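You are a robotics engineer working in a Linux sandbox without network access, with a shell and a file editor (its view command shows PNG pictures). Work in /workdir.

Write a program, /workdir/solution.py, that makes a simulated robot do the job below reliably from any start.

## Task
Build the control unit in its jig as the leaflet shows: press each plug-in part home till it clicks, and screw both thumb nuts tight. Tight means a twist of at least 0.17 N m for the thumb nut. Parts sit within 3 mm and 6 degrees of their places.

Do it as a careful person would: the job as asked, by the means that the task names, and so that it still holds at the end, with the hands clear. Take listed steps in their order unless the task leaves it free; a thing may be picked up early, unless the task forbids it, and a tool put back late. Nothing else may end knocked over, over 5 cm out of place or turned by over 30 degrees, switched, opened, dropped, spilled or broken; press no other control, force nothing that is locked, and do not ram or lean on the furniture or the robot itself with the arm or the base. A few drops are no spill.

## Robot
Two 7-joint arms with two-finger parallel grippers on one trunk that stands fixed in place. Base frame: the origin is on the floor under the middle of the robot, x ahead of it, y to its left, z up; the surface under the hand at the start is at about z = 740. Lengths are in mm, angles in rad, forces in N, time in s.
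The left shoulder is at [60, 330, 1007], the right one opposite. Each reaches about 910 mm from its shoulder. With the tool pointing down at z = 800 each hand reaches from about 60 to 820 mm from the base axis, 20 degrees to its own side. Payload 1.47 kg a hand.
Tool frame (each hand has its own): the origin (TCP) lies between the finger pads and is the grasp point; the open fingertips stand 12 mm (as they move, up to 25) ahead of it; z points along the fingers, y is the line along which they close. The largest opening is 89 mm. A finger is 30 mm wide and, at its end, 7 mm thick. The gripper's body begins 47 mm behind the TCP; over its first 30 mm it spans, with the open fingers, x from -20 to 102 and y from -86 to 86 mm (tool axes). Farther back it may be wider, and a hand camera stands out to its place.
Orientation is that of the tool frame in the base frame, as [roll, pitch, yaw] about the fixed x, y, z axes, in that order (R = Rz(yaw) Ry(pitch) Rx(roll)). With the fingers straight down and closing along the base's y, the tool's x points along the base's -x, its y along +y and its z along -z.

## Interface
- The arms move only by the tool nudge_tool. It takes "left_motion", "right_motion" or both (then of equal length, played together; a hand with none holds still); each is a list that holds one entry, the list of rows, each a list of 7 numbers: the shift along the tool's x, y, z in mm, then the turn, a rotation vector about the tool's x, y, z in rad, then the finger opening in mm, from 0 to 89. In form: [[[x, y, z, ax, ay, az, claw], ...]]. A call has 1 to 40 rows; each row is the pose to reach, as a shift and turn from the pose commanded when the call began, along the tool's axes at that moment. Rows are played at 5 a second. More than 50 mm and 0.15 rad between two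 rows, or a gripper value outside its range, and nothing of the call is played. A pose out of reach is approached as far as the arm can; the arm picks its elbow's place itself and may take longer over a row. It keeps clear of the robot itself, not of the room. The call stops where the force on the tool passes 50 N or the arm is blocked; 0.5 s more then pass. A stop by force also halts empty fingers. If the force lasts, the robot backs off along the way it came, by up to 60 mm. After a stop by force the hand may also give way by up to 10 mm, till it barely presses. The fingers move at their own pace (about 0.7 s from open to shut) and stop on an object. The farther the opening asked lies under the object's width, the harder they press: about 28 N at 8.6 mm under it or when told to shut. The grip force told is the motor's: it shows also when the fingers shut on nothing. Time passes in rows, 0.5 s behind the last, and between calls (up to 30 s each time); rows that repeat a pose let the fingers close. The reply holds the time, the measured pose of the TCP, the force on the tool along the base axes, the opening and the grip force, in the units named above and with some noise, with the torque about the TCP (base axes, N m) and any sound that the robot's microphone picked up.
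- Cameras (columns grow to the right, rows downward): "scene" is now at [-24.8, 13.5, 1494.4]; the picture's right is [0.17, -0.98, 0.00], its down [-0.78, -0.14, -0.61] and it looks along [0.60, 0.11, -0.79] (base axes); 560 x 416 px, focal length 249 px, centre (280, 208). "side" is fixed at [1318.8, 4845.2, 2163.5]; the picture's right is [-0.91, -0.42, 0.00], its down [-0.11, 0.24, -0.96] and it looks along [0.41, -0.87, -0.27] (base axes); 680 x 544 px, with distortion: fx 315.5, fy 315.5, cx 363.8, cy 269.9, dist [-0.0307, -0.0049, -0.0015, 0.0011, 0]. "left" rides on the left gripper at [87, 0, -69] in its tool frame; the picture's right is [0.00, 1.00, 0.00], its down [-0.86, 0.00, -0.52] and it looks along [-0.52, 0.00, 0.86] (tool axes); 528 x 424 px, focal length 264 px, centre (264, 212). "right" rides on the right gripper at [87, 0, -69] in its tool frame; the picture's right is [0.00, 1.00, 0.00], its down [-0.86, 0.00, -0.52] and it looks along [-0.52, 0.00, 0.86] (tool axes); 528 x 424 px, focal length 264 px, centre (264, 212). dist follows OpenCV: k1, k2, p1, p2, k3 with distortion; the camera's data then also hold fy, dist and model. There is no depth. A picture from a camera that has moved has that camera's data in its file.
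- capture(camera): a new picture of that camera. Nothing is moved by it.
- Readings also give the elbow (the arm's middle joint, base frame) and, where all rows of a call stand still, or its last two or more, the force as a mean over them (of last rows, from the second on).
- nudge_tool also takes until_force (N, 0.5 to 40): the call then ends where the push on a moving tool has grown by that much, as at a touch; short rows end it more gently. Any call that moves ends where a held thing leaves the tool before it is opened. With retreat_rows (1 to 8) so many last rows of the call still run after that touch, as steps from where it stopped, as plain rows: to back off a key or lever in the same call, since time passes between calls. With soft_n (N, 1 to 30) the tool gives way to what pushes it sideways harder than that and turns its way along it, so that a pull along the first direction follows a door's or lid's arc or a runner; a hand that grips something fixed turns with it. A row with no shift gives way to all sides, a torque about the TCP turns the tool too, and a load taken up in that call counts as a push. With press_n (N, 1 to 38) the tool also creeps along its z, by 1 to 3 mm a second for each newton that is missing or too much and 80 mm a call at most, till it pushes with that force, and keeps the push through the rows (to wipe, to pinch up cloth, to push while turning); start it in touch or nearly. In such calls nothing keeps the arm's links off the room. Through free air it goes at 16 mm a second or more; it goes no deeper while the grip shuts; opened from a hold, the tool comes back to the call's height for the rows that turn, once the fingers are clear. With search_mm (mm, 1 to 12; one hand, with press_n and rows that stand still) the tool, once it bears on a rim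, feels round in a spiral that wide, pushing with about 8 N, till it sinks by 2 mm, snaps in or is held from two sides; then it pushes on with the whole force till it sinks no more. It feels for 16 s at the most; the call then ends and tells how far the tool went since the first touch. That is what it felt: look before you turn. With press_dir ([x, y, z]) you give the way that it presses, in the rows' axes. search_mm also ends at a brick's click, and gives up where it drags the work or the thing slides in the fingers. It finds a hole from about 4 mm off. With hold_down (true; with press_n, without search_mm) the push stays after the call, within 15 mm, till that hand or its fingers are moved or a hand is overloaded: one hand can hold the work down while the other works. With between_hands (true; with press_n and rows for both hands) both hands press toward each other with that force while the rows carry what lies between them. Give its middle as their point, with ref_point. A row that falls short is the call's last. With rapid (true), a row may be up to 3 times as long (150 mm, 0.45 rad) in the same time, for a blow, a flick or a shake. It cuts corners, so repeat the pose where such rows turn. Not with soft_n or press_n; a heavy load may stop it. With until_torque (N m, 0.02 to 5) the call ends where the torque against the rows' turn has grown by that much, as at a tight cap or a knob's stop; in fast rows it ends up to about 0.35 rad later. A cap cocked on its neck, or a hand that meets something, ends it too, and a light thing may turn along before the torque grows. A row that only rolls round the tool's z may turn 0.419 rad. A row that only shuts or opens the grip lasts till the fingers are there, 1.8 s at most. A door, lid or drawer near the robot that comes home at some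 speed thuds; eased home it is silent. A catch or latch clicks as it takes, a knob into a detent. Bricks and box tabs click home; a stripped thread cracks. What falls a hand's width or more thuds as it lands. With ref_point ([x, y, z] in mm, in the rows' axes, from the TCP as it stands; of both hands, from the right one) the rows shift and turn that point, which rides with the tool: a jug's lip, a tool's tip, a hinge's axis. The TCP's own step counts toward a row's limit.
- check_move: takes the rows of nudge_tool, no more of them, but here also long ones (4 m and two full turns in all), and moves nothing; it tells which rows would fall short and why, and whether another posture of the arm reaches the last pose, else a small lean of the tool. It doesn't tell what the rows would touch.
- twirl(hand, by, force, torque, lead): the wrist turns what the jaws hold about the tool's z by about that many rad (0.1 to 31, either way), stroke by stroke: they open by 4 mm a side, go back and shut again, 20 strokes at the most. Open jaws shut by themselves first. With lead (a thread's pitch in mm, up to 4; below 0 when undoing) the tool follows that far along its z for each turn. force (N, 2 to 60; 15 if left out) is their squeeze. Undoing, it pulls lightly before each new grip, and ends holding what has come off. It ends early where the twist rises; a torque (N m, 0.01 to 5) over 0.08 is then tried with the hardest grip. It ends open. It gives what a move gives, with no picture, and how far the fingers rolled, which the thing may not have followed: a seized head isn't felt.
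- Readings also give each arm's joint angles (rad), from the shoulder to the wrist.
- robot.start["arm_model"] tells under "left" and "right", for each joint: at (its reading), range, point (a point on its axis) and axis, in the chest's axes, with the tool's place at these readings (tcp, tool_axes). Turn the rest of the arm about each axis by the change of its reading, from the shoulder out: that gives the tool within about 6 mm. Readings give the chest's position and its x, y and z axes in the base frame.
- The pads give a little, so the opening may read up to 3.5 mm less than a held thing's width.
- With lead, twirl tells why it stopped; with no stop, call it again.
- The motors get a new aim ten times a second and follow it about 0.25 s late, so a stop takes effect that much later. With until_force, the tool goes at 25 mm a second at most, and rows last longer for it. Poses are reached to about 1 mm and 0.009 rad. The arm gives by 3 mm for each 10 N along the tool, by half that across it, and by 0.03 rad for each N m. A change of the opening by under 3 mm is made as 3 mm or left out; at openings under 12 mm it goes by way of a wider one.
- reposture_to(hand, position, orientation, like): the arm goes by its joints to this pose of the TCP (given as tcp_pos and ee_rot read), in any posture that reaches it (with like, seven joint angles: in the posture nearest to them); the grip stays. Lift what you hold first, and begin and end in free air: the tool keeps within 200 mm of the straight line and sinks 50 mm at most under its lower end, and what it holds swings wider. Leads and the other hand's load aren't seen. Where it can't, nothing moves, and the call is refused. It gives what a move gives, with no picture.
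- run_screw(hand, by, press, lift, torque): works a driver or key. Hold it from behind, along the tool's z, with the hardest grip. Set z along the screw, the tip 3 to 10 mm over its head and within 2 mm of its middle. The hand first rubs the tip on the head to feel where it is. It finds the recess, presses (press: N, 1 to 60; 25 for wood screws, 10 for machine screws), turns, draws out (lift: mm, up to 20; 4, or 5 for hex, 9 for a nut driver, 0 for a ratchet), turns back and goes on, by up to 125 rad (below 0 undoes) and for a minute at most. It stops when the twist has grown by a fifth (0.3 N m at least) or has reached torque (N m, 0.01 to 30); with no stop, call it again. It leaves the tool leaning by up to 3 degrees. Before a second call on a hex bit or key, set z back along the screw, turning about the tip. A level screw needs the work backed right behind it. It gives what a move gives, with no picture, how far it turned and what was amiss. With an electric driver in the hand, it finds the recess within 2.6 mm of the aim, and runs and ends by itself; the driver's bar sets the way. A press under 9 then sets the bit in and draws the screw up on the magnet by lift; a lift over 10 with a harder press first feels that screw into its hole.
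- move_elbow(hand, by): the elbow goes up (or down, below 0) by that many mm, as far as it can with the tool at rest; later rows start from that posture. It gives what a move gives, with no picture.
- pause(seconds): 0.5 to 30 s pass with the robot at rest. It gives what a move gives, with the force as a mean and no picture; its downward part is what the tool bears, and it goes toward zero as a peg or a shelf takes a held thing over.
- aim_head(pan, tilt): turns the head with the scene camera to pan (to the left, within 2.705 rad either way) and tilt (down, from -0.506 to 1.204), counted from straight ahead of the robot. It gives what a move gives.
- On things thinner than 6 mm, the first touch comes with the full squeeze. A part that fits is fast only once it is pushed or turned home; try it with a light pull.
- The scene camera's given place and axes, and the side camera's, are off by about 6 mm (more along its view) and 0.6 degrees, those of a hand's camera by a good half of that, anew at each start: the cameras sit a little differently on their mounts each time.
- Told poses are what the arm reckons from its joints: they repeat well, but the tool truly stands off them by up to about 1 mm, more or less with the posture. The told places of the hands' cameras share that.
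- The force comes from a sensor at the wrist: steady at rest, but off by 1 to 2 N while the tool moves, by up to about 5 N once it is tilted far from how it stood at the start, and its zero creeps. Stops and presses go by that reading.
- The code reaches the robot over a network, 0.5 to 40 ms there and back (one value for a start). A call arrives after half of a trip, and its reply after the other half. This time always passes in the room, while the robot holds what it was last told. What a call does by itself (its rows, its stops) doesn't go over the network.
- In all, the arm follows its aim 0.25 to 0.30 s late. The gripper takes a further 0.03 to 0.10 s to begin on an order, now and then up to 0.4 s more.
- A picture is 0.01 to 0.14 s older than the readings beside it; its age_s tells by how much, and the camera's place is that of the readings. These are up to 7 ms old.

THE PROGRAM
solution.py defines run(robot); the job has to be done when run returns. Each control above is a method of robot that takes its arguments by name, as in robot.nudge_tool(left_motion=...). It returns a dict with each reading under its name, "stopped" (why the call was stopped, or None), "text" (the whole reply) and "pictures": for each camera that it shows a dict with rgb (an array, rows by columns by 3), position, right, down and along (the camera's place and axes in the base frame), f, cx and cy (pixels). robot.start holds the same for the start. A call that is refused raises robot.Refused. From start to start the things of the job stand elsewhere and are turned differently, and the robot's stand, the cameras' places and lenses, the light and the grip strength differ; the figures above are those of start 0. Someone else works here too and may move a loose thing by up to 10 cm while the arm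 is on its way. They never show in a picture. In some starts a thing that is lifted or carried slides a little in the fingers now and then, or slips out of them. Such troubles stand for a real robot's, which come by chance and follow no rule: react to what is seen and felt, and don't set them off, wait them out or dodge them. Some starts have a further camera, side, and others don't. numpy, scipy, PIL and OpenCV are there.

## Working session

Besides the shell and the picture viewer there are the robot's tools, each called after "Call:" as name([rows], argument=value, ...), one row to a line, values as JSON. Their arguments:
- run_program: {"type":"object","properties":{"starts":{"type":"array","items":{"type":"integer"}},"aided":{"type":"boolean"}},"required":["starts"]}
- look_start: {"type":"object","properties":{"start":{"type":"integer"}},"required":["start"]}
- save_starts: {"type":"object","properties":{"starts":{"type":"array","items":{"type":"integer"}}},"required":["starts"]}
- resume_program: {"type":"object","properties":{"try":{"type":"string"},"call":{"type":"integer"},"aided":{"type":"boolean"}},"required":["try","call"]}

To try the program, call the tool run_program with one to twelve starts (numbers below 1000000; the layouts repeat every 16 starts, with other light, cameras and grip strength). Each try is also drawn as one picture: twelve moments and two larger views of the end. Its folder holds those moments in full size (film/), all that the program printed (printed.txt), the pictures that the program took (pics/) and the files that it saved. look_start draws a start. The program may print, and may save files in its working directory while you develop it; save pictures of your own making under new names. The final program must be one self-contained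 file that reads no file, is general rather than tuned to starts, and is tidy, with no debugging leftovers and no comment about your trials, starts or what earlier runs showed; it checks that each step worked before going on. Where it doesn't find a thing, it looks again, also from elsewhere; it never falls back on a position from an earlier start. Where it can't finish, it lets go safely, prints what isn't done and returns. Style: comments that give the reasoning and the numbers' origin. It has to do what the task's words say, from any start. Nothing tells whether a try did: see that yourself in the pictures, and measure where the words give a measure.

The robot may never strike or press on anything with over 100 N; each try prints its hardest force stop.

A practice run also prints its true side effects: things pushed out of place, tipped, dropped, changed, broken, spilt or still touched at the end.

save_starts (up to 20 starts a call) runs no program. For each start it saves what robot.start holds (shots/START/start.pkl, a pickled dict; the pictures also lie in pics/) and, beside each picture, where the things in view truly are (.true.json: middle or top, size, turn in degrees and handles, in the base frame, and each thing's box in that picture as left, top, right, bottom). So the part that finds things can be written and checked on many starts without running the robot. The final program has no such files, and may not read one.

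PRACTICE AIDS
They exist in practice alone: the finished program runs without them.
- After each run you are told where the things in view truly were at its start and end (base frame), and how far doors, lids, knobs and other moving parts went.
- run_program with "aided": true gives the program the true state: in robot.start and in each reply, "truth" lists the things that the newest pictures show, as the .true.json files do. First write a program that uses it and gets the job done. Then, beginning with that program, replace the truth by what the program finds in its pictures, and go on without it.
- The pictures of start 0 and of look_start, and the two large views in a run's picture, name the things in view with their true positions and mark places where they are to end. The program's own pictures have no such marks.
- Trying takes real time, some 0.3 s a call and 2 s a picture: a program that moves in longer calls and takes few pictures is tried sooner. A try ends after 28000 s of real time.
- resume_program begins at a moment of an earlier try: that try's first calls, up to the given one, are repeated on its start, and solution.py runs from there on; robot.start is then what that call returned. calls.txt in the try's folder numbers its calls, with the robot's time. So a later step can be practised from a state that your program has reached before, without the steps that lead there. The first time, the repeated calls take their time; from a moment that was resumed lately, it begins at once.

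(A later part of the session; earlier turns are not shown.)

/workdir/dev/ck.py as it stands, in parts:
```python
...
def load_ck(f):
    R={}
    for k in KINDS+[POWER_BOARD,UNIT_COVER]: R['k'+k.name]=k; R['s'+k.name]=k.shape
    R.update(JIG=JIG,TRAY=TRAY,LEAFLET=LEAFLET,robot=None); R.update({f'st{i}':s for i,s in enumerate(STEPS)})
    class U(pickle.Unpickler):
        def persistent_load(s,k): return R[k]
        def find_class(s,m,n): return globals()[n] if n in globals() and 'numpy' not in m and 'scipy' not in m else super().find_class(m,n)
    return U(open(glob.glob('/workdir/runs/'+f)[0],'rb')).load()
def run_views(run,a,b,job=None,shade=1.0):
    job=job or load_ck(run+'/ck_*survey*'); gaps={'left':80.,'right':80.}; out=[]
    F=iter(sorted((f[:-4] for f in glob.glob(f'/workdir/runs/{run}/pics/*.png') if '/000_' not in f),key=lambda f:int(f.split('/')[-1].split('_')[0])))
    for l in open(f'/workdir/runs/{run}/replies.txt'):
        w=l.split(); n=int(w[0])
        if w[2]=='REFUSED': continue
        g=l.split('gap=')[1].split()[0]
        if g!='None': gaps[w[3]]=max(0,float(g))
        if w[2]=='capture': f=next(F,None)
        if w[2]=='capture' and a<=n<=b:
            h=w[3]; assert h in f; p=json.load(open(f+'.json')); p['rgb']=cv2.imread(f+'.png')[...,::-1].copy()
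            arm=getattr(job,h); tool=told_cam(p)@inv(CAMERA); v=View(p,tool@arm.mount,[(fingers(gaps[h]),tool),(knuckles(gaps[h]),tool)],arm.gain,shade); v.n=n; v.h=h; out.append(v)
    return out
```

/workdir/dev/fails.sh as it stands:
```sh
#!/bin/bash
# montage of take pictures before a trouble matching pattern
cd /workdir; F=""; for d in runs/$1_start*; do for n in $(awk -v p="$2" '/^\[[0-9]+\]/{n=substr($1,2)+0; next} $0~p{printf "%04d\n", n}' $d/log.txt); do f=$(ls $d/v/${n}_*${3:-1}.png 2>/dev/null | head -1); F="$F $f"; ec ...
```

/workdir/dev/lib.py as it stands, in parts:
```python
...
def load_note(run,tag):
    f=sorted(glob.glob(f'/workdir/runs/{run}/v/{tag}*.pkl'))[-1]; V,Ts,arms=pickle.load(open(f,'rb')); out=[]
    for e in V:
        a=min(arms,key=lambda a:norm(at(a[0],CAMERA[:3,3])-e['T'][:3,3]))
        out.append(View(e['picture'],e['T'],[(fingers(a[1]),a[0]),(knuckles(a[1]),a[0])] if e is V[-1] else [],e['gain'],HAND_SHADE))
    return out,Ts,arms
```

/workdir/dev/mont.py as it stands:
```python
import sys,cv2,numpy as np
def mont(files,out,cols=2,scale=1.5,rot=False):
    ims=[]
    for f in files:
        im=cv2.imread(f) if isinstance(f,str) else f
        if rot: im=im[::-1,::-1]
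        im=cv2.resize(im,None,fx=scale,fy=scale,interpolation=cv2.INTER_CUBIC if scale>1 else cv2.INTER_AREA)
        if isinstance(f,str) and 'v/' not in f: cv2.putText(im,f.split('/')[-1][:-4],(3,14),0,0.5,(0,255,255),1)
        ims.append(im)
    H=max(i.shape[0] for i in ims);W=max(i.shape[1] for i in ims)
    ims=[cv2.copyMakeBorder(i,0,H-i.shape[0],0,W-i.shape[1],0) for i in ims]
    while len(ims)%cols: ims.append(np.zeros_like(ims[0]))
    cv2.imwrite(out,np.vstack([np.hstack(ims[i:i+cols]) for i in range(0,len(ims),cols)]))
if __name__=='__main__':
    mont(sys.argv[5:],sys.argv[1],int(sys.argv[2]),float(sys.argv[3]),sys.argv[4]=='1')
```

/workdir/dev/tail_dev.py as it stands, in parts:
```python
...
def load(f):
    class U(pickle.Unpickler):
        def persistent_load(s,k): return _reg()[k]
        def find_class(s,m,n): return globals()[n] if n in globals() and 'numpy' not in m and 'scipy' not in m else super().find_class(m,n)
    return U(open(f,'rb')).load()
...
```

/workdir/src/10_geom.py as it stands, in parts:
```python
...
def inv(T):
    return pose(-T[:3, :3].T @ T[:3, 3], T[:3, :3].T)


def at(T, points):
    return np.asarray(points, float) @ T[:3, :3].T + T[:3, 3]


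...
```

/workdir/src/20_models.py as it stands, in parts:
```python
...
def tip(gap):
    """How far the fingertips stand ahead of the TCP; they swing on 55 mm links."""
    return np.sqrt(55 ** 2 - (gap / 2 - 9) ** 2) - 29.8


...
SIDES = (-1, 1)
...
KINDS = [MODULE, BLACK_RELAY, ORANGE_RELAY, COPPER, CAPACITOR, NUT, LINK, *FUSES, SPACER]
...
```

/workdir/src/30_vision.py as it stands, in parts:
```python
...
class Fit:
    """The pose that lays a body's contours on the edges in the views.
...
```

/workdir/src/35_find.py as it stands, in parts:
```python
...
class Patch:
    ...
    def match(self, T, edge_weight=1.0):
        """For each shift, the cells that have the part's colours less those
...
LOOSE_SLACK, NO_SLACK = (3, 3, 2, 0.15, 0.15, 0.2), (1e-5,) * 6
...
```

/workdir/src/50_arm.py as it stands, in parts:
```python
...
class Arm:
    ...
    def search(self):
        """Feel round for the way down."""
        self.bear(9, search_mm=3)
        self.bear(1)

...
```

View /workdir/v/m.png

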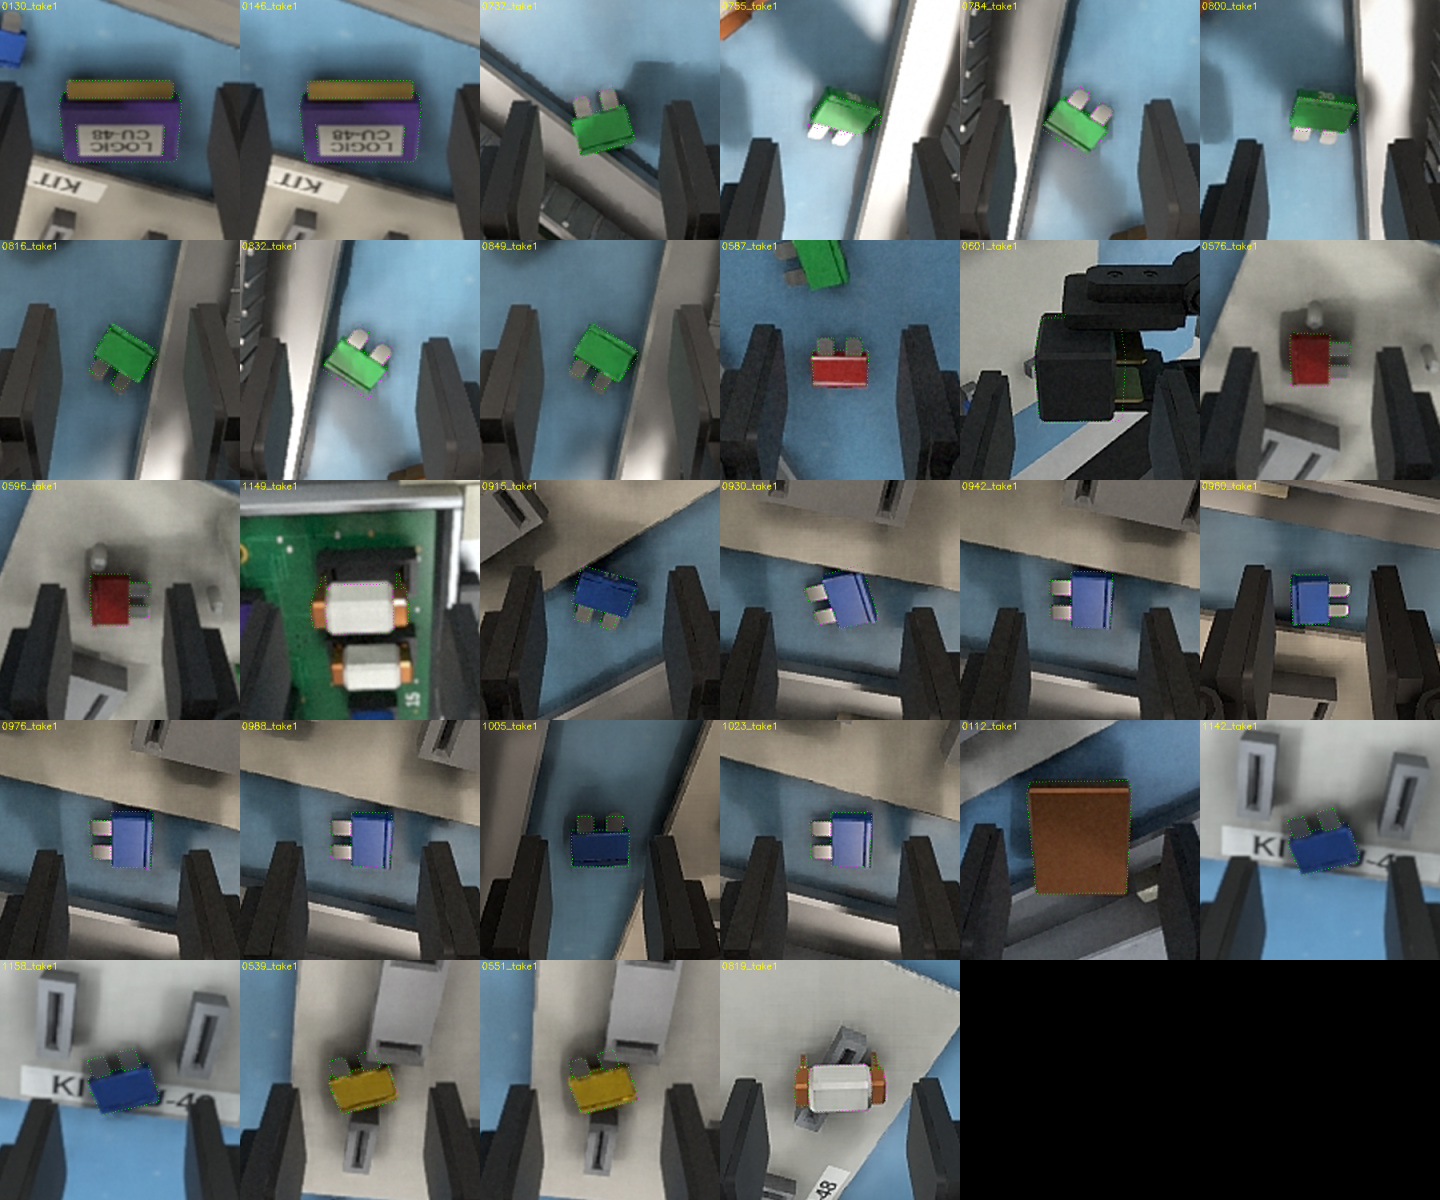

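```bash
cd /workdir; grep -n 'def load_note' -A12 dev/lib.py; cat > dev/t1.py <<'EOF'
from ck import *
import re
for d in sorted(glob.glob('/workdir/runs/017_start*')):
    L=open(d+'/log.txt').read().split('\n'); R={int(l.split()[0]):l for l in open(d+'/replies.txt')}
    for i,l in enumerate(L):
        m=re.match(r'\[(\d+)\] take (.*fuse|logic module|copper block) (left|right) cost ([\d.]+)',l)
        if not m or float(m[4])==0: continue
        n=int(m[1]); res='ok' if 'grip' in L[i+1] else 'FAIL' if 'get' in L[i+1] else None
        if not res: continue
        views,Ts,arms=pickle.load(open(f'{d}/v/{n:04d}_take1.pkl','rb')) if os.path.exists(f'{d}/v/{n:04d}_take1.pkl') else None
        tool=arms[m[3]=='right'][0].copy()
        P=lambda k:np.array(eval(re.search(r' p=(\[.*?\])',R[k])[1]))
        k=next(k for k in range(n,n+4) if 'until_force' in R[k])
        tool[:3,3]+=P(k+1)-P(n-1); gap=float(re.search(r'gap=(\S+)',R[k+1])[1])
        w=18.8 if 'fuse' in m[2] else 40 if 'logic' in m[2] else 30
        c=np.array([[sx*15.7,sy*w/2,tip(w)] for sy in SIDES for sx in SIDES])
        if res=='FAIL' or (at(tool,c)[:,2].min()<752 and (float(m[4])>4.1 or float(m[4])<3.9)): print(d[-2:],n,m[2][:6],m[3][0],m[4],res,'gap',gap,'corners',np.round(at(tool,c)[:,2]-740,1),'STOP' if 'stopped' in R[k] else '', re.search(r' F=(\[.*?\])',R[k+1])[1])
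EOF
cd dev; python t1.py
```

```text
93:def load_note(run,tag):
94-    f=sorted(glob.glob(f'/workdir/runs/{run}/v/{tag}*.pkl'))[-1]; V,Ts,arms=pickle.load(open(f,'rb')); out=[]
95-    for e in V:
96-        a=min(arms,key=lambda a:norm(at(a[0],CAMERA[:3,3])-e['T'][:3,3]))
97-        out.append(View(e['picture'],e['T'],[(fingers(a[1]),a[0]),(knuckles(a[1]),a[0])] if e is V[-1] else [],e['gain'],HAND_SHADE))
98-    return out,Ts,arms
48 75 copper l 2.18 ok gap 30.0 corners [3.3 3.4 3.3 3.4]  [0.0, 0.2, 0.5]
48 130 logic  r 5.72 FAIL gap 30.0 corners [9.4 9.5 9.5 9.6]  [0.2, -0.2, 3.4]
48 146 logic  r 5.72 FAIL gap 30.0 corners [8.9 9.  9.  9. ]  [0.4, -0.1, 3.9]
48 166 logic  r 1.6 ok gap 40.0 corners [1.5 1.4 1.6 1.5]  [0.0, -0.1, 0.4]
48 640 yellow r 4.34 ok gap 18.9 corners [7.6 7.5 7.6 7.6]  [-0.3, -0.1, -0.1]
48 688 red fu r 5.0 ok gap 18.9 corners [7.3 7.4 7.3 7.3]  [-0.2, 0.0, -0.1]
48 737 green  l 7.75 FAIL gap 8.8 corners [13.3 18.6  7.6 12.8]  [-0.4, 0.2, -0.1]
48 755 green  l 10.52 FAIL gap 10.4 corners [ 9.1  5.2 13.1  9.2]  [5.9, 1.2, 1.1]
48 784 green  l 10.04 FAIL gap 9.2 corners [10.2 14.2  5.8  9.7]  [0.0, -0.2, 0.5]
48 800 green  l 8.47 FAIL gap 9.6 corners [ 9.6  6.9 11.4  8.7]  [-0.2, -0.1, 0.5]
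48 816 green  l 9.79 FAIL gap 9.6 corners [ 4.4 22.7  8.3 26.6]  [0.6, -0.4, 0.7]
48 832 green  l 10.06 FAIL gap 8.1 corners [ 9.1 13.   4.5  8.4]  [0.3, -0.3, 1.0]
48 849 green  l 9.79 FAIL gap 8.8 corners [ 5.4 23.8  9.2 27.6]  [0.3, -0.3, 0.3]
49 75 copper l 4.52 ok gap 29.9 corners [ 4.8 16.5  7.1 18.8]  [-0.2, 0.1, 1.1]
49 94 copper l 1.95 ok gap 40.0 corners [3.1 3.2 3.1 3.2]  [-0.2, 0.0, 0.3]
49 510 yellow r 4.56 ok gap 18.7 corners [-0.4 21.7 -0.4 21.7]  [-1.2, 0.9, 0.3]
49 587 red fu r 5.07 FAIL gap 7.9 corners [3.7 5.1 3.5 4.9]  [-0.5, -0.1, 0.8]
49 604 red fu r 4.36 ok gap 18.7 corners [1.7 1.7 1.6 1.7]  [-0.4, -0.1, 1.2]
49 700 blue f r 1.36 ok gap 18.7 corners [1.  1.  1.  0.9]  [-0.5, -0.1, 0.6]
50 76 copper l 1.85 ok gap 40.1 corners [1.1 1.1 1.1 1.1]  [0.2, -0.5, 0.2]
50 129 logic  r 9.14 ok gap 40.1 corners [ 4.6  6.5 14.7 16.7]  [-0.2, 0.5, 0.5]
51 75 copper l 1.89 ok gap 40.0 corners [2.7 2.7 2.8 2.8]  [0.0, -0.3, 0.2]
51 125 logic  r 4.3 ok gap 40.0 corners [1.1 1.1 1.2 1.2]  [0.1, 0.0, 0.0]
51 530 yellow r 4.21 ok gap 18.8 corners [ 7.6 11.   7.8 11.2]  [0.1, -0.2, -0.1]
51 576 red fu r 4.95 FAIL gap 9.6 corners [10.6 10.5 10.6 10.5]  [-0.4, 0.0, 0.9]
51 596 red fu r 5.58 FAIL gap 7.9 corners [10.  10.   9.9 10. ]  [-0.3, -0.8, 1.3]
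51 615 red fu l 6.97 ok gap 19.2 corners [ 7.3 23.   7.3 23. ]  [0.5, -0.3, 0.4]
51 707 green  r 3.75 ok gap 18.8 corners [6.5 6.6 6.5 6.6]  [0.1, -0.1, 0.0]
51 739 green  r 1.35 ok gap 18.8 corners [2.2 2.1 2.2 2.2]  [0.0, 0.0, 0.1]
51 891 blue f l 1.35 ok gap 18.8 corners [1.2 1.2 1.2 1.1]  [0.1, -0.2, 0.0]
52 73 copper r 2.29 ok gap 30.0 corners [ 8.2 13.   7.9 12.7]  [0.4, -0.1, 0.3]
52 94 copper l 1.95 ok gap 39.9 corners [9.3 9.3 9.3 9.3]  [0.0, 0.3, -0.2]
52 148 logic  r 4.29 ok gap 39.9 corners [0.7 0.7 0.8 0.8]  [0.2, -0.3, 0.3]
53 75 copper l 2.14 ok gap 40.0 corners [ 5.2 14.1  4.7 13.6]  [0.1, -1.0, 1.3]
53 181 logic  r 4.35 ok gap 40.0 corners [2.4 2.4 2.3 2.3]  [-0.2, 0.1, 0.7]
53 675 yellow r 4.2 ok gap 18.8 corners [ 1.8 17.5  1.8 17.5]  [0.5, -0.8, -0.5]
53 695 yellow r 4.24 ok gap 18.8 corners [1.3 1.4 1.3 1.4]  [0.2, -0.4, 0.1]
53 792 green  l 4.54 ok gap 18.8 corners [ 2.  24.1  2.  24.1]  [0.0, -0.6, 0.3]
53 847 green  l 6.96 ok gap 19.2 corners [2.9 7.1 1.2 5.4]  [0.0, -0.2, 2.3]
53 915 blue f l 7.24 FAIL gap 8.8 corners [ 4.4 11.   3.5 10.1]  [-0.2, 0.6, 2.2]
53 930 blue f l 8.19 FAIL gap 7.9 corners [5.5 5.1 4.4 4.1]  [-0.4, -0.3, 2.7]
53 942 blue f l 6.09 FAIL gap 9.2 corners [2.3 2.4 1.3 1.4]  [0.0, -0.3, -0.4]
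53 960 blue f r 6.75 FAIL gap 7.9 corners [3.7 3.1 4.3 3.7]  [0.4, -0.3, 2.7]
53 976 blue f l 6.1 FAIL gap 7.9 corners [5.9 5.2 4.4 3.8]  [0.2, -0.3, 2.3]
53 988 blue f l 5.64 FAIL gap 11.2 corners [5.7 5.5 4.2 4.1]  [-3.2, 1.4, 6.7]
53 1005 blue f r 3.83 FAIL gap 8.4 corners [3.1 5.4 4.1 6.4]  [-0.1, -0.6, -0.4]
53 1023 blue f l 5.18 FAIL gap 7.9 corners [5.3 5.  4.3 4. ]  [-1.0, 0.0, 3.0]
54 73 copper r 1.47 ok gap 40.0 corners [6.7 6.6 6.7 6.6]  [0.0, 0.3, 0.2]
54 94 copper l 1.75 ok gap 40.0 corners [8.5 8.5 8.5 8.5]  [0.2, 0.0, -0.3]
54 112 copper l 3.91 FAIL gap 19.5 corners [13.6 10.5 16.5 13.4]  [0.2, -0.5, 3.2]
54 128 copper l 4.63 ok gap 29.1 corners [11.6  9.5 14.5 12.4]  [-0.3, -0.1, 0.2]
54 271 logic  l 1.62 ok gap 40.0 corners [7.7 7.6 7.8 7.7]  [0.2, -0.4, -0.2]
54 718 yellow r 8.27 ok gap 18.7 corners [7. 7. 7. 7.]  [0.3, 0.8, -0.4]
54 910 yellow r 1.4 ok gap 18.7 corners [1.3 2.1 2.2 3. ]  [-0.2, 0.4, -1.1]
54 1020 red fu r 1.39 ok gap 18.7 corners [-0.   1.1  0.5  1.6]  [-0.5, 0.1, -0.8]
54 1082 green  r 4.63 ok gap 18.7 corners [0.5 0.5 0.5 0.5]  [-0.7, 0.2, -0.7]
54 1142 blue f r 3.92 FAIL gap 21.6 corners [6.7 6.7 6.7 6.7]  [-0.9, 0.3, -0.5]
54 1158 blue f r 3.92 FAIL gap 21.6 corners [6.5 6.5 6.6 6.5]  [-0.8, -0.1, -0.8]
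54 1172 blue f r 3.49 ok gap 18.7 corners [8.5 8.5 8.5 8.5]  [-0.8, 0.1, -0.6]
55 73 copper r 1.71 ok gap 30.1 corners [7.  6.9 6.9 6.8]  [-0.5, 0.1, 0.3]
55 96 copper l 1.95 ok gap 40.0 corners [2.  2.1 2.1 2.2]  [-0.3, -0.4, 3.3]
55 539 yellow r 3.62 FAIL gap 21.7 corners [6.8 6.9 6.9 7. ]  [-0.1, -0.1, 0.0]
55 551 yellow r 3.63 FAIL gap 9.3 corners [11.5 12.6 11.  12.1]  [-1.3, -2.0, 7.4]
55 563 yellow r 2.44 ok gap 18.9 corners [8. 8. 8. 8.]  [-0.1, 0.2, 0.0]
55 677 green  r 4.21 ok gap 18.9 corners [0.6 0.5 0.6 0.6]  [0.1, 0.0, 0.2]
55 726 blue f r 4.38 ok gap 18.9 corners [2.5 2.5 2.5 2.5]  [-0.2, 0.2, 0.8]
```

```bash
cd /workdir; dev/fails.sh 017 "no longer" 1 6 0.7; cat src/35_find.py | sed -n '95,285p'
```

```text
48:0771 50:0175 51:0681 51:0694 51:0726 51:0767 51:0796 51:0826 51:1390 53:0121 54:0884 54:0893 54:0994 54:1003 54:1425 54:1492 54:1503             score = score + (sample(view.odds(colour), pixels) * inside).sum(-1)
        matches += [(score.max(), pose([*xy, table], R)) for xy in plan.peaks(score, 0, 1000)]
    fits = [Fit(LEAFLET, T, views, FLAT_SLACK, (9, 6, 4, 2, 1.5), 6)
            for T in distinct(matches, 3, 10, 0.04)]
    return max(fits, key=lambda fit: fit.support, default=None)


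def distinct(matches, count, distance, angle):
    """The poses of the best (score, pose) matches that differ from each other."""
    kept = []
    for _, T in sorted(matches, key=lambda match: -match[0]):
        if all(np.greater(apart(T, other), (distance, angle)).any() for other in kept):
            kept.append(T)
        if len(kept) == count:
            break
    return kept


def paint(shape, T, view, pixels):
    """The colour that the body shows at each of a grid of pixels."""
    solid = shape.cast(at(inv(T), view.T[:3, 3]), view.rays(pixels.reshape(-1, 2)) @ T[:3, :3])[1]
    return np.array(shape.colours + ["air"])[solid].reshape(pixels.shape[:2])


class Patch:
    """A square of one view around a small part, about 28 cells to the part."""

    def __init__(self, shape, middle, view, span=0.0):
        self.shape, self.view, self.half = shape, view, 17
        self.centre = view.pixels(middle)
        across = unit(np.cross(middle - view.T[:3, 3], view.T[:3, :2].T))
        self.step = norm(view.pixels(middle + shape.radius * across) - self.centre).max() / 14
        self.extra = int(np.ceil(1.5 * span * 14 / shape.radius))
        wide = self._grid(self.half + self.extra)
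        along = unit(view.rays(wide.reshape(-1, 2))) * norm(middle - view.T[:3, 3])
        self.seen = view.sees(view.T[:3, 3] + along).reshape(wide.shape[:2])
        self.odds = {colour: sample(view.odds(colour), wide) * self.seen
                     for colour in set(shape.colours) & set(COLOURS)}
        if "white" in self.odds:                  # on the pale tray, white proves nothing
            border = np.r_[self.odds["white"][[0, -1]].ravel(), self.odds["white"][:, [0, -1]].ravel()]
            self.odds["white"] = np.minimum(self.odds["white"], 1 - np.mean(border > 0)).astype(np.float32)
        self.edges = sample(view.edges, wide) * self.seen

    def _grid(self, half):
        steps = np.arange(-half, half + 1) * self.step
        return self.centre + np.stack(np.meshgrid(steps, steps), -1)

    def match(self, T, edge_weight=1.0):
        """For each shift, the cells that have the part's colours less those
        that haven't, and the part's area. Its main colour should also stop
        at its outline and at its labels and bare metal."""
        labels = paint(self.shape, T, self.view, self._grid(self.half))
        known, body = np.isin(labels, list(self.odds)), (labels != "air").astype(np.uint8)
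        rim = (cv2.dilate(body, np.ones((5, 5))) > 0) & ~known
        masks = [(odds, labels == colour) for colour, odds in self.odds.items()]
        masks.append((-np.maximum(self.odds[self.shape.colours[0]], 0), rim))
        main = (labels == self.shape.colours[0]).astype(np.uint8)
        masks.append((self.edges, cv2.morphologyEx(main, cv2.MORPH_GRADIENT, np.ones((3, 3)))
                      * edge_weight / 2))
        return sum(cv2.matchTemplate(odds, mask.astype(np.float32), cv2.TM_CCORR)
                   for odds, mask in masks), known.sum()

    def shifts(self, points):
        return (self.view.pixels(points) - self.centre) / self.step + self.extra


LOOSE_SLACK, NO_SLACK = (3, 3, 2, 0.15, 0.15, 0.2), (1e-5,) * 6


class Part:
    """A part of some kind at pose T, and how sure that is."""

    def __init__(self, kind, T, rating=1.0):
        self.kind, self.T, self.rating, self.middle = kind, T, rating, at(T, kind.shape.middle)

    def overlaps(self, other):
        """Whether the two claim the same place, as seen from above."""
        level = pose(Z * (self.middle[2] - other.middle[2]))
        step = inv(self.T) @ level @ other.T
        ours, theirs = self.kind.shape, other.kind.shape
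        return norm(self.middle - other.middle) < 45 and any(
            ((points > shape.low) & (points < shape.high)).all(1).mean() > 0.15
            for shape, points in ((ours, at(step, theirs.skin)), (theirs, at(inv(step), ours.skin))))


class Sighting(Part):
    """A fit of a part, rated by its edges and, if it is small, by its colours."""

    def __init__(self, kind, T, views, slack=LOOSE_SLACK, reaches=(4, 3, 2, 1.5), creases=False):
        fit = Fit(kind.shape, T, views, slack, reaches, 5 if kind.large else 2, creases or kind.large)
        super().__init__(kind, fit.T, 2 * fit.support)
        if not kind.large:
            matches = [Patch(kind.shape, self.middle, view).match(self.T, 0) for view in views]
            colour = sum(score[0, 0] for score, _ in matches) / max(sum(a for _, a in matches), 1)
            self.rating = fit.support + 0.5 * colour
        if kind is SPACER:
            ends = at(self.T, [0 * Z, -kind.height * Z])
            self.rating += 0.6 * np.mean([view.bores(ends).max() for view in views])


def orientations(kind, rest):
    standing = abs(rest[2, 2]) > 0.5
    full = 1 if standing and kind.round else 180 if standing or kind.two_way else 360
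    return [turn(yaw * Z) @ rest for yaw in np.radians(np.arange(0, full, 15))]


def match_poses(kind, rotations, middle, floor, views, span):
    """The best place within span of middle for each rotation, as (score, pose)."""
    shape = kind.shape
    patches = [Patch(shape, middle, view, span + 6) for view in views]
    steps = np.linspace(-span, span, 2 * int(span / 1.2) + 1)
    offsets = np.stack(np.meshgrid(steps, steps, [0, 3, 6, 10]), -1).reshape(len(steps), -1, 3)
    matches = []
    for R in rotations:
        resting = floor - ((shape.points - shape.middle) @ R[2]).min()
        places = offsets + [middle[0], middle[1], resting]
        score = -offsets[..., 2] * len(views)     # most parts lie on the floor
        for patch in patches:
            score = score + sample(patch.match(pose(middle - R @ shape.middle, R))[0],
                                   patch.shifts(places))
        best = np.unravel_index(score.argmax(), score.shape)
        matches.append((score[best], pose(places[best] - R @ shape.middle, R)))
    return matches


def settled(kind, T, floor):
    """The pose nearest to T in which the part lies flat on the floor."""
    R = T[:3, :3]
    up = max(np.r_[R.T, -R.T], key=lambda axis: axis[2])
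    if kind.round:
        up = R[:, 2] * np.sign(R[2, 2]) if abs(R[2, 2]) > 0.7 else unit(Z - R[2, 2] * R[:, 2])
    T = about(at(T, kind.shape.middle), align(up, Z)) @ T
    return pose(Z * (floor - at(T, kind.shape.points)[:, 2].min())) @ T


def best_of(sightings):
    return max(sightings, key=lambda sighting: sighting.rating)


def reversed_ends(kind, T):
    return T @ about(-Z * kind.body[2] / 2, turn(np.pi * X))


def disc_on_top(T, views):
    """Whether a capacitor at pose T has its silver disc at the top, its blue end at the
    bottom. Blue counts double, because a gleam can make the blue end look silvery."""
    votes = 0.0
    for view, (sign, z) in itertools.product(views, ((1, 0), (-1, -CAPACITOR.height))):
        points = at(T, rod(0, 0, 7, z, z))
        facing = sign * unit(view.T[:3, 3] - points[0]) @ T[:3, 2]
        blue = np.mean(sample(view.odds("blue"), view.pixels(points)) * view.sees(points))
        votes -= sign * max(facing - 0.1, 0) * max(blue, 2 * blue)
    return votes >= 0


def settle_on(part, floors, views):
    """Fit a part anew. Its ends, or a relay's sides, may look much alike, so each
    is tried; and it lies flat unless it clearly leans and has something to lean on."""
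    kind, found = part.kind, []
    swaps = [0 * X] + [np.pi * X] * (not kind.two_way) + [np.pi / 2 * Z] * (kind in RELAYS)
    for swap in swaps:
        T = part.T @ about(-Z * kind.body[2] / 2, turn(swap))
        leaning = Sighting(kind, T, views, reaches=(3, 2, 1.5))
        leaning.rating -= 0.05 if np.ptp(floors) > 2 else 0.2
        lowest = at(leaning.T, kind.shape.points)[:, 2].min()
        flat = settled(kind, leaning.T, floors[abs(floors - lowest).argmin()])
        found += [leaning, Sighting(kind, flat, views, (3, 3, 0.3, 0.001, 0.001, 0.2), (3, 2, 1.5))]
    best = best_of(found)
    if kind is CAPACITOR and not disc_on_top(best.T, views):
        best.T = reversed_ends(kind, best.T)
    return best


def sight(kind, xy, floors, views, span=10):
    """The likeliest pose of a part of this kind near xy, however it lies.
    floors holds the heights of what is under that place."""
    floor = np.percentile(floors, 25)
    middle, found = np.array([*xy[:2], floor + kind.body.min() / 2]), []
    for rest in kind.rests + kind.rare:
        usual = any(rest is other for other in kind.rests)
        matches = match_poses(kind, orientations(kind, rest), middle, floor, views, span)
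        found.append(best_of(Sighting(kind, T, views) for T in distinct(matches, 1 + 2 * usual, 8, 0.4)))
        found[-1].rating -= 0.06 * (not usual)
    best = best_of(found)
    if best.rating < 0.2:
        return best
    if np.ptp(floors) > 2:
        leans = [turn(0.4 * towards(yaw)) @ best.T[:3, :3] for yaw in np.arange(8) * np.pi / 4]
        rivals = distinct(match_poses(kind, leans, best.middle, floor, views, 4), 3, 8, 0.4)
        best = best_of([best] + [Sighting(kind, T, views) for T in rivals])
    return settle_on(best, floors, views)
```

View /workdir/v/m.png

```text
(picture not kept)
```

```bash
cd /workdir; cat src/30_vision.py
```

```text
# ---------------------------------------------------------------------------
# Seeing: colours propose where a thing is, its edges say exactly where.
# ---------------------------------------------------------------------------
# Ranges of hue (degrees), saturation and brightness (the mat's is 1) of the
# materials, once a picture is balanced on the mat.
COLOURS = {
    "mat": ((190, 214), (0.2, 0.8), (0.25, 2)),
    "blue": ((216, 239), (0.45, 2), (0.18, 9)),
    "purple": ((242, 280), (0.33, 2), (0.2, 9)),
    "red": ((-18, 9), (0.42, 2), (0.2, 9)),
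    "orange": ((10, 32), (0.33, 2), (0.12, 9)),
    "yellow": ((33, 70), (0.32, 2), (0.12, 9)),
    "green": ((110, 143), (0.45, 2), (0.3, 9)),
    "board": ((130, 170), (0.2, 2), (0.15, 9)),
    "black": (None, (-1, 0.5), (-1, 0.46)),
    "hole": (None, (-1, 2), (-1, 0.6)),
    "white": (None, (-1, 0.24), (0.6, 9)),
    "grey": (None, (-1, 0.2), (0.4, 9)),
}
MAT_RGB = np.array([0.52, 0.78, 1.0])


def sample(image, pixels):
    flat = pixels.reshape(len(pixels), -1, 2).astype(np.float32)
    values = cv2.remap(image, flat, None, cv2.INTER_LINEAR, borderMode=cv2.BORDER_REPLICATE)
    return values.reshape(pixels.shape[:-1] + image.shape[2:])


def balance(views):
    """The gains that give the blue mat its standard colour in these views."""
    few = np.vstack([cv2.blur(view.raw, (3, 3))[::4, ::4] for view in views]).astype(np.float32)
    hue, sat, val = cv2.split(cv2.cvtColor(few, cv2.COLOR_RGB2HSV))
    mat = few[(abs(hue - 205) < 20) & (sat > 0.25) & (sat < 0.8) & (val > 50)]
    return MAT_RGB / np.median(mat[mat[:, 2] >= np.percentile(mat[:, 2], 30)], 0)


class View:
    """One picture, its camera's pose, and the bodies that hide parts of it."""

    def __init__(self, picture, T, blockers, gain, shade=1.0):
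        self.picture, self.T, self.blockers, self.gain = picture, T, list(blockers), gain
        self.shade = shade                        # how little of the light may reach its subject
        self.raw, self.f = picture["rgb"], picture["f"]
        self.centre = np.array([picture["cx"], picture["cy"]]) - 0.5
        self.size = np.array(self.raw.shape[1::-1])
        self.maps = {}

    @property
    def rgb(self):
        if "rgb" not in self.maps:
            self.maps["rgb"] = cv2.GaussianBlur((self.raw * self.gain).astype(np.float32), (0, 0), 0.6)
        return self.maps["rgb"]

    @property
    def edges(self):
        """Per pixel: 0 where the picture is even or only grainy, 1 at a clear edge."""
        if "edges" not in self.maps:
            slope = norm(np.dstack(np.gradient(cv2.GaussianBlur(self.rgb, (0, 0), 0.6), axis=(0, 1))))
            self.maps["edges"] = np.clip((slope - 0.025) / 0.07, 0, 1)
        return self.maps["edges"]

    def odds(self, colour):
        """Per pixel: +1 well inside the colour's ranges, -1 well outside."""
        if colour not in self.maps:
            hue, sat, val = cv2.split(cv2.cvtColor(self.rgb, cv2.COLOR_RGB2HSV))
            sat = sat * val / (val + 0.04)        # grain makes dark pixels look tinted
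            hues, sats, vals = COLOURS[colour]
            inside = [(sat - sats[0]) / 0.08, (sats[1] - sat) / 0.08,
                      (val / self.shade - vals[0]) / 0.07, (vals[1] - val) / 0.07]
            if hues:
                off = abs((hue - sum(hues) / 2 + 180) % 360 - 180)
                inside.append(((hues[1] - hues[0]) / 2 - off) / 3)
            # Glare burns a colour out, so it speaks neither for nor against it.
            burnt = cv2.dilate(self.raw.max(2), np.ones((3, 3))) > 250
            self.maps[colour] = np.clip(np.min(inside, 0), burnt - np.float32(1), 1)
        return self.maps[colour]

    def bores(self, points):
        """How clearly each point is dark within a pale ring of 10 mm, from 0 to 1. That is
        the look of a spacer's end, which shows even where its flank has the tray's colour."""
        ring = rod(0, 0, 10, 0, 0, sides=8) @ self.T[:3, :3].T
        pale = np.min([sample(self.rgb, self.pixels(points + offset)).min(-1) for offset in ring], 0)
        return np.maximum(1 - sample(self.rgb, self.pixels(points)).mean(-1) / (pale + 1e-3), 0)

    def moved(self, motion):
        """The same view, carried along with all that it shows."""
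        other = copy.copy(self)
        other.T = motion @ self.T
        other.blockers = [(shape, motion @ T) for shape, T in self.blockers]
        return other

    def remounted(self, change, gain):
        """The same picture, taken by a camera that sits and sees a little differently."""
        return View(self.picture, self.T @ change, self.blockers, gain)

    def behind(self, bodies):
        """The same view, with more bodies that hide parts of it."""
        other = copy.copy(self)
        other.blockers = self.blockers + list(bodies)
        return other

    def pixels(self, points):
        local = (points - self.T[:3, 3]) @ self.T[:3, :3]
        return local[..., :2] / np.maximum(local[..., 2:], 1.0) * self.f + self.centre

    def rays(self, pixels):
        flat = (np.asarray(pixels, float) - self.centre) / self.f
        return flat @ self.T[:3, :2].T + self.T[:3, 2]

    def ground(self, pixels, z):
        rays = self.rays(pixels)
        return self.T[:3, 3] + rays * (z - self.T[2, 3]) / np.minimum(rays[..., 2:], -1e-3)

    def sees(self, points, border=3):
        pixels = self.pixels(points)
        seen = ((pixels > border) & (pixels < self.size - 1 - border)).all(1)
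        for shape, T in self.blockers:
            eye = at(inv(T), self.T[:3, 3])
            seen &= shape.cast(eye, at(inv(T), points) - eye)[0] > 0.997
        return seen


def outline(shape, T, view, spacing=2.5, creases=False):
    """Visible points on a body's contours: place, outward normal in the
    picture, and the solid they belong to."""
    eye = at(inv(T), view.T[:3, 3])
    a, b, left, right = shape.edges.transpose(1, 0, 2)
    facing = [(side * (eye - a)).sum(1) > 0 for side in (left, right)]
    contour = facing[0] != facing[1]
    wanted = contour | (creases & facing[0] & ((left * right).sum(1) < 0.5))
    length = np.minimum(norm(view.pixels(at(T, b)) - view.pixels(at(T, a))), 600) * wanted
    ends = np.cumsum(length)
    marks = np.arange(spacing / 2, ends[-1], spacing)
    edge = np.searchsorted(ends, marks)
    along = (b - a)[edge]
    local = b[edge] - along * ((ends[edge] - marks) / length[edge])[:, None]
    ray = local - eye
    out = unit(np.cross(along, ray))
    out *= np.sign((out * (left + right)[edge]).sum(1))[:, None]
    out *= norm(ray)[:, None] / view.f            # about one pixel
    count = len(local)
    depth, solid = shape.cast(eye, np.vstack([ray + 0.05 * out, ray + 1.2 * out]))
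    colours = np.array(shape.colours + ["air"])
    owner = shape.owners[edge]
    keep = depth[:count] > 0.997
    keep &= ~contour[edge] | (colours[solid[count:]] != colours[owner]) | creases
    points, out = at(T, local[keep]), out[keep] @ T[:3, :3].T
    seen = view.sees(np.vstack([points - 1.5 * out, points + 1.5 * out])).reshape(2, -1).all(0)
    normals = unit(out[seen] @ view.T[:3, :2])
    return points[seen], normals, np.where(contour[edge], owner, -1)[keep][seen]


def find_edges(view, pixels, normals, colours, reach):
    """Search along the normals for the likeliest step of colour. Returns its
    offset in pixels and a weight from 0 (nothing there) to 1."""
    steps = np.arange(-reach - 1.5, reach + 1.6, 0.5)
    line = pixels[:, None] + steps[:, None] * normals[:, None]
    side = (normals[:, ::-1] * [1, -1])[:, None]
    profile = sum(sample(view.rgb, line + k * side) for k in (-1, 0, 1)) / 3
    slope = norm(profile[:, 2:] - profile[:, :-2])
    before, peak, after = slope[:, :-2], slope[:, 1:-1], slope[:, 2:]
    steps = steps[2:-2]
    strength = peak / (peak + 0.07)               # 0.07 a pixel: a faint but true edge
    score = np.log(peak + 0.02) - 0.8 * (steps / reach) ** 2
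    for colour in set(colours) & set(COLOURS):
        # The body's own colour should end at the step.
        own = colours == colour
        score[own] += 0.25 * np.cumsum(sample(view.odds(colour), line[own]), 1)[:, 2:-2]
    crest = (peak >= before) & (peak > after)
    best = (np.arange(len(pixels)), np.where(crest, score, -99).argmax(1))
    bend = np.maximum(2 * peak - before - after, 1e-6)[best]
    offset = steps[best[1]] + np.clip(0.25 * (after - before)[best] / bend, -0.25, 0.25)
    return offset, strength[best] ** 2 * crest[best]


def edge_rows(shape, T, view, pivot, reach, spacing, creases):
    """For each contour point: how it moves in the picture as the body shifts and
    turns about pivot, how far off the edge lies, and how clear that edge is."""
    points, normals, owners = outline(shape, T, view, spacing, creases)
    if not len(points):
        return np.zeros((0, 6)), np.zeros(0), np.zeros(0)
    pixels = view.pixels(points)
    colours = np.array(shape.colours + ["crease"])[owners]
    offsets, weights = find_edges(view, pixels, normals, colours, reach)
    shift = np.stack([((view.pixels(points + 0.01 * axis) - pixels) * normals).sum(1) * 100
                      for axis in (X, Y, Z)], 1)
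    return np.c_[shift, np.cross(points - pivot, shift)], offsets, weights


def robust_step(rows, reach, slack, moved):
    """Least squares that sheds stray edges. Also returns the support: the share
    of the contour that then lies on a clear edge."""
    slopes, offsets, weights = (np.concatenate(column) for column in zip(*rows))
    stiffness, step = np.diag(1 / np.square(slack)), np.zeros(len(slack))
    if len(offsets) < 8:
        return step, 0.0
    for scale in np.geomspace(reach, max(0.2 * reach, 0.45), 4):
        trust = weights / (1 + ((offsets - slopes @ step) / scale) ** 2) ** 2
        normal = slopes.T @ (slopes * trust[:, None]) + stiffness
        step = np.linalg.solve(normal, slopes.T @ (trust * offsets) - stiffness @ moved)
    return step, np.mean(weights * np.exp(-((offsets - slopes @ step) / 0.8) ** 2))


class Fit:
    """The pose that lays a body's contours on the edges in the views.

    slack holds how far the pose may be off along and about the axes of the
    views' frame; reaches is the search range (pixels) of each round."""

    def __init__(self, shape, T, views, slack, reaches=(4, 3, 2, 1.5), spacing=2.5,
                 creases=False):
        self.T, moved = T, np.zeros(6)
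        for reach in reaches:
            pivot = at(self.T, shape.middle)
            rows = [edge_rows(shape, self.T, view, pivot, reach, spacing, creases) for view in views]
            step, self.support = robust_step(rows, reach, slack, moved)
            moved += step
            self.T = pose(step[:3]) @ about(pivot, turn(step[3:])) @ self.T
```

```bash
cd /workdir; cat > dev/t2.py <<'EOF'
from ck import *
import re
K={k.name:k for k in KINDS}
rows=[]
for d in sorted(glob.glob('/workdir/runs/017_start*')):
    L=open(d+'/log.txt').read().split('\n')
    for i,l in enumerate(L):
        m=re.match(r'\[(\d+)\] take (.*) (left|right) cost ([\d.]+) rating (\S+) moved (\[.*?\])',l)
        if not m or m[2] not in K: continue
        n=int(m[1]); kind=K[m[2]]
        if float(m[5])>0.45 and 'no longer' not in L[i+1]: continue
        views,Ts,arms=load_note(os.path.basename(d),f'{n:04d}_take')
        v=views[1]; a=arms[m[3]=='right']; job=load_ck(os.path.basename(d)+'/ck_*survey*'); arm=getattr(job,m[3])
        M=v.T@inv(a[0]@arm.mount)
        v.blockers=[(f(x[1]),M@x[0]) for x in arms for f in (fingers,knuckles)]
        f=Fit(kind.shape,Ts[0],[v],NO_SLACK,(1.5,),2)
        print(d[-2:],n,m[2],m[3][0],m[4],'r',m[5],'sup %.2f'%f.support,re.sub(' +',' ',m[6]),L[i+1][-22:] if 'grip' not in L[i+1] else '')
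EOF
cd dev; python t2.py; cd ..; for s in 48 49 50 51 52 53 54 55; do grep -h 'cost 0 ' runs/017_start$s/log.txt | sed 's/.*moved \[//; s/\].*//' | awk -v s=$s '{a+=$1;b+=$2;c+=$3;n++; m=sqrt($1*$1+$2*$2+$3*$3); if(m>M)M=m} END{print s,n,a/n,b/n,c/n,M}'; done
```

```text
48 700 red fuse l 0 r 0.43 sup 0.34 [-2.3 0.2 -1.2] 
48 755 green fuse l 10.52 r 0.3 sup 0.26 [-0.7 -0.3 1.6] n't get the green fuse
48 771 green fuse l 11.17 r 0.18 sup 0.24 [-0.3 -0.2 0.4] no longer where it was
48 784 green fuse l 10.04 r 0.34 sup 0.26 [-0.9 0.1 -0.8] n't get the green fuse
48 832 green fuse l 10.06 r 0.36 sup 0.30 [-1.6 0.5 0.4] n't get the green fuse
49 666 green fuse l 0 r 0.35 sup 0.42 [-1.4 0.6 -2.2] 
50 175 capacitor r 4.19 r -0.48 sup 0.02 [-0.4 -0.6 -0.7] no longer where it was
50 500 black relay l 2.55 r 0.35 sup 0.15 [ 1.4 -0.3 -3.6] 
51 204 capacitor l 0 r 0.4 sup 0.34 [-0.5 -0.4 -2.6] 
51 250 capacitor l 0 r 0.41 sup 0.35 [-0.1 -0.8 -2.2] 
51 648 red fuse l 0 r 0.42 sup 0.33 [ 0.2 -0.9 -2.8] 
51 681 green fuse r 4.12 r 0.17 sup 0.46 [ 0. -0.7 -0.4] no longer where it was
51 694 green fuse r 4.12 r 0.16 sup 0.40 [ 0.2 -0.3 -0.5] no longer where it was
51 726 green fuse r 3.98 r -0.48 sup 0.02 [ 0.1 -0. -0.7] no longer where it was
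51 767 green fuse l 0 r 0.11 sup 0.24 [ 0. 0.4 -1.7] no longer where it was
51 796 green fuse l 0 r 0.19 sup 0.32 [-0.5 0.6 -2.2] no longer where it was
51 826 green fuse l 0 r 0.16 sup 0.31 [ 0.3 -0.8 -2.7] no longer where it was
51 855 green fuse l 0 r 0.26 sup 0.30 [ 0.5 -0.3 -2.8] 
51 924 blue fuse l 0 r 0.43 sup 0.22 [ 0.2 0.5 -2.2] 
51 1390 thumb nut l 3.83 r 0.0 sup 0.11 [-1.9 0.2 1.4] no longer where it was
51 1403 thumb nut l 2.78 r 0.42 sup 0.12 [ 0.5 0.1 -1.6] 
52 292 capacitor l 0 r 0.42 sup 0.36 [-1.7 1. -1.1] 
53 312 capacitor l 0 r 0.43 sup 0.38 [-0.1 -1.7 -1.8] is the wrong way round
54 586 orange relay l 0 r 0.34 sup 0.15 [-0.4 -1.3 -1. ] 
54 718 yellow fuse r 8.27 r 0.39 sup 0.44 [-0.7 0.5 0. ] 
54 884 yellow fuse r 4.02 r 0.14 sup 0.49 [-0.4 0.3 -0.4] no longer where it was
54 893 yellow fuse r 4.02 r 0.17 sup 0.54 [ 0.4 0.4 -0.7] no longer where it was
54 994 red fuse r 4.02 r -0.0 sup 0.47 [-0.5 0. -0.4] no longer where it was
54 1003 red fuse r 4.02 r -0.08 sup 0.39 [-0.3 0.5 -0.8] no longer where it was
54 1020 red fuse r 1.39 r 0.45 sup 0.29 [0.1 0.4 2.2] 
54 1425 thumb nut l 1.54 r 0.11 sup 0.38 [-0.1 0.7 -1. ] no longer where it was
54 1492 thumb nut l 1.54 r 0.08 sup 0.39 [-0.1 0.6 -0.8] no longer where it was
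54 1503 thumb nut l 1.55 r 0.08 sup 0.39 [-0.1 0.5 -0.5] no longer where it was
54 1514 thumb nut l 1.57 r 0.39 sup 0.39 [ 0.3 0.6 -1. ] 
55 73 copper block r 1.71 r 0.44 sup 0.42 [-1. -0.6 0.6] 
48 9 -1.64444 0.0222222 -1.4 3.3
49 13 -0.792308 -0.3 -2.97692 4.82183
50 7 -0.942857 -1.2 -0.471429 2.62869
51 16 -0.11875 -0.55 -2.6 4.42832
52 7 -1.08571 -0.371429 -0.871429 2.67955
53 12 0.583333 -1.71667 -2.40833 4.52659
54 15 -0.473333 0.26 -1.01333 2.11187
55 12 -2.09167 -1.11667 -1.51667 3.55809
```

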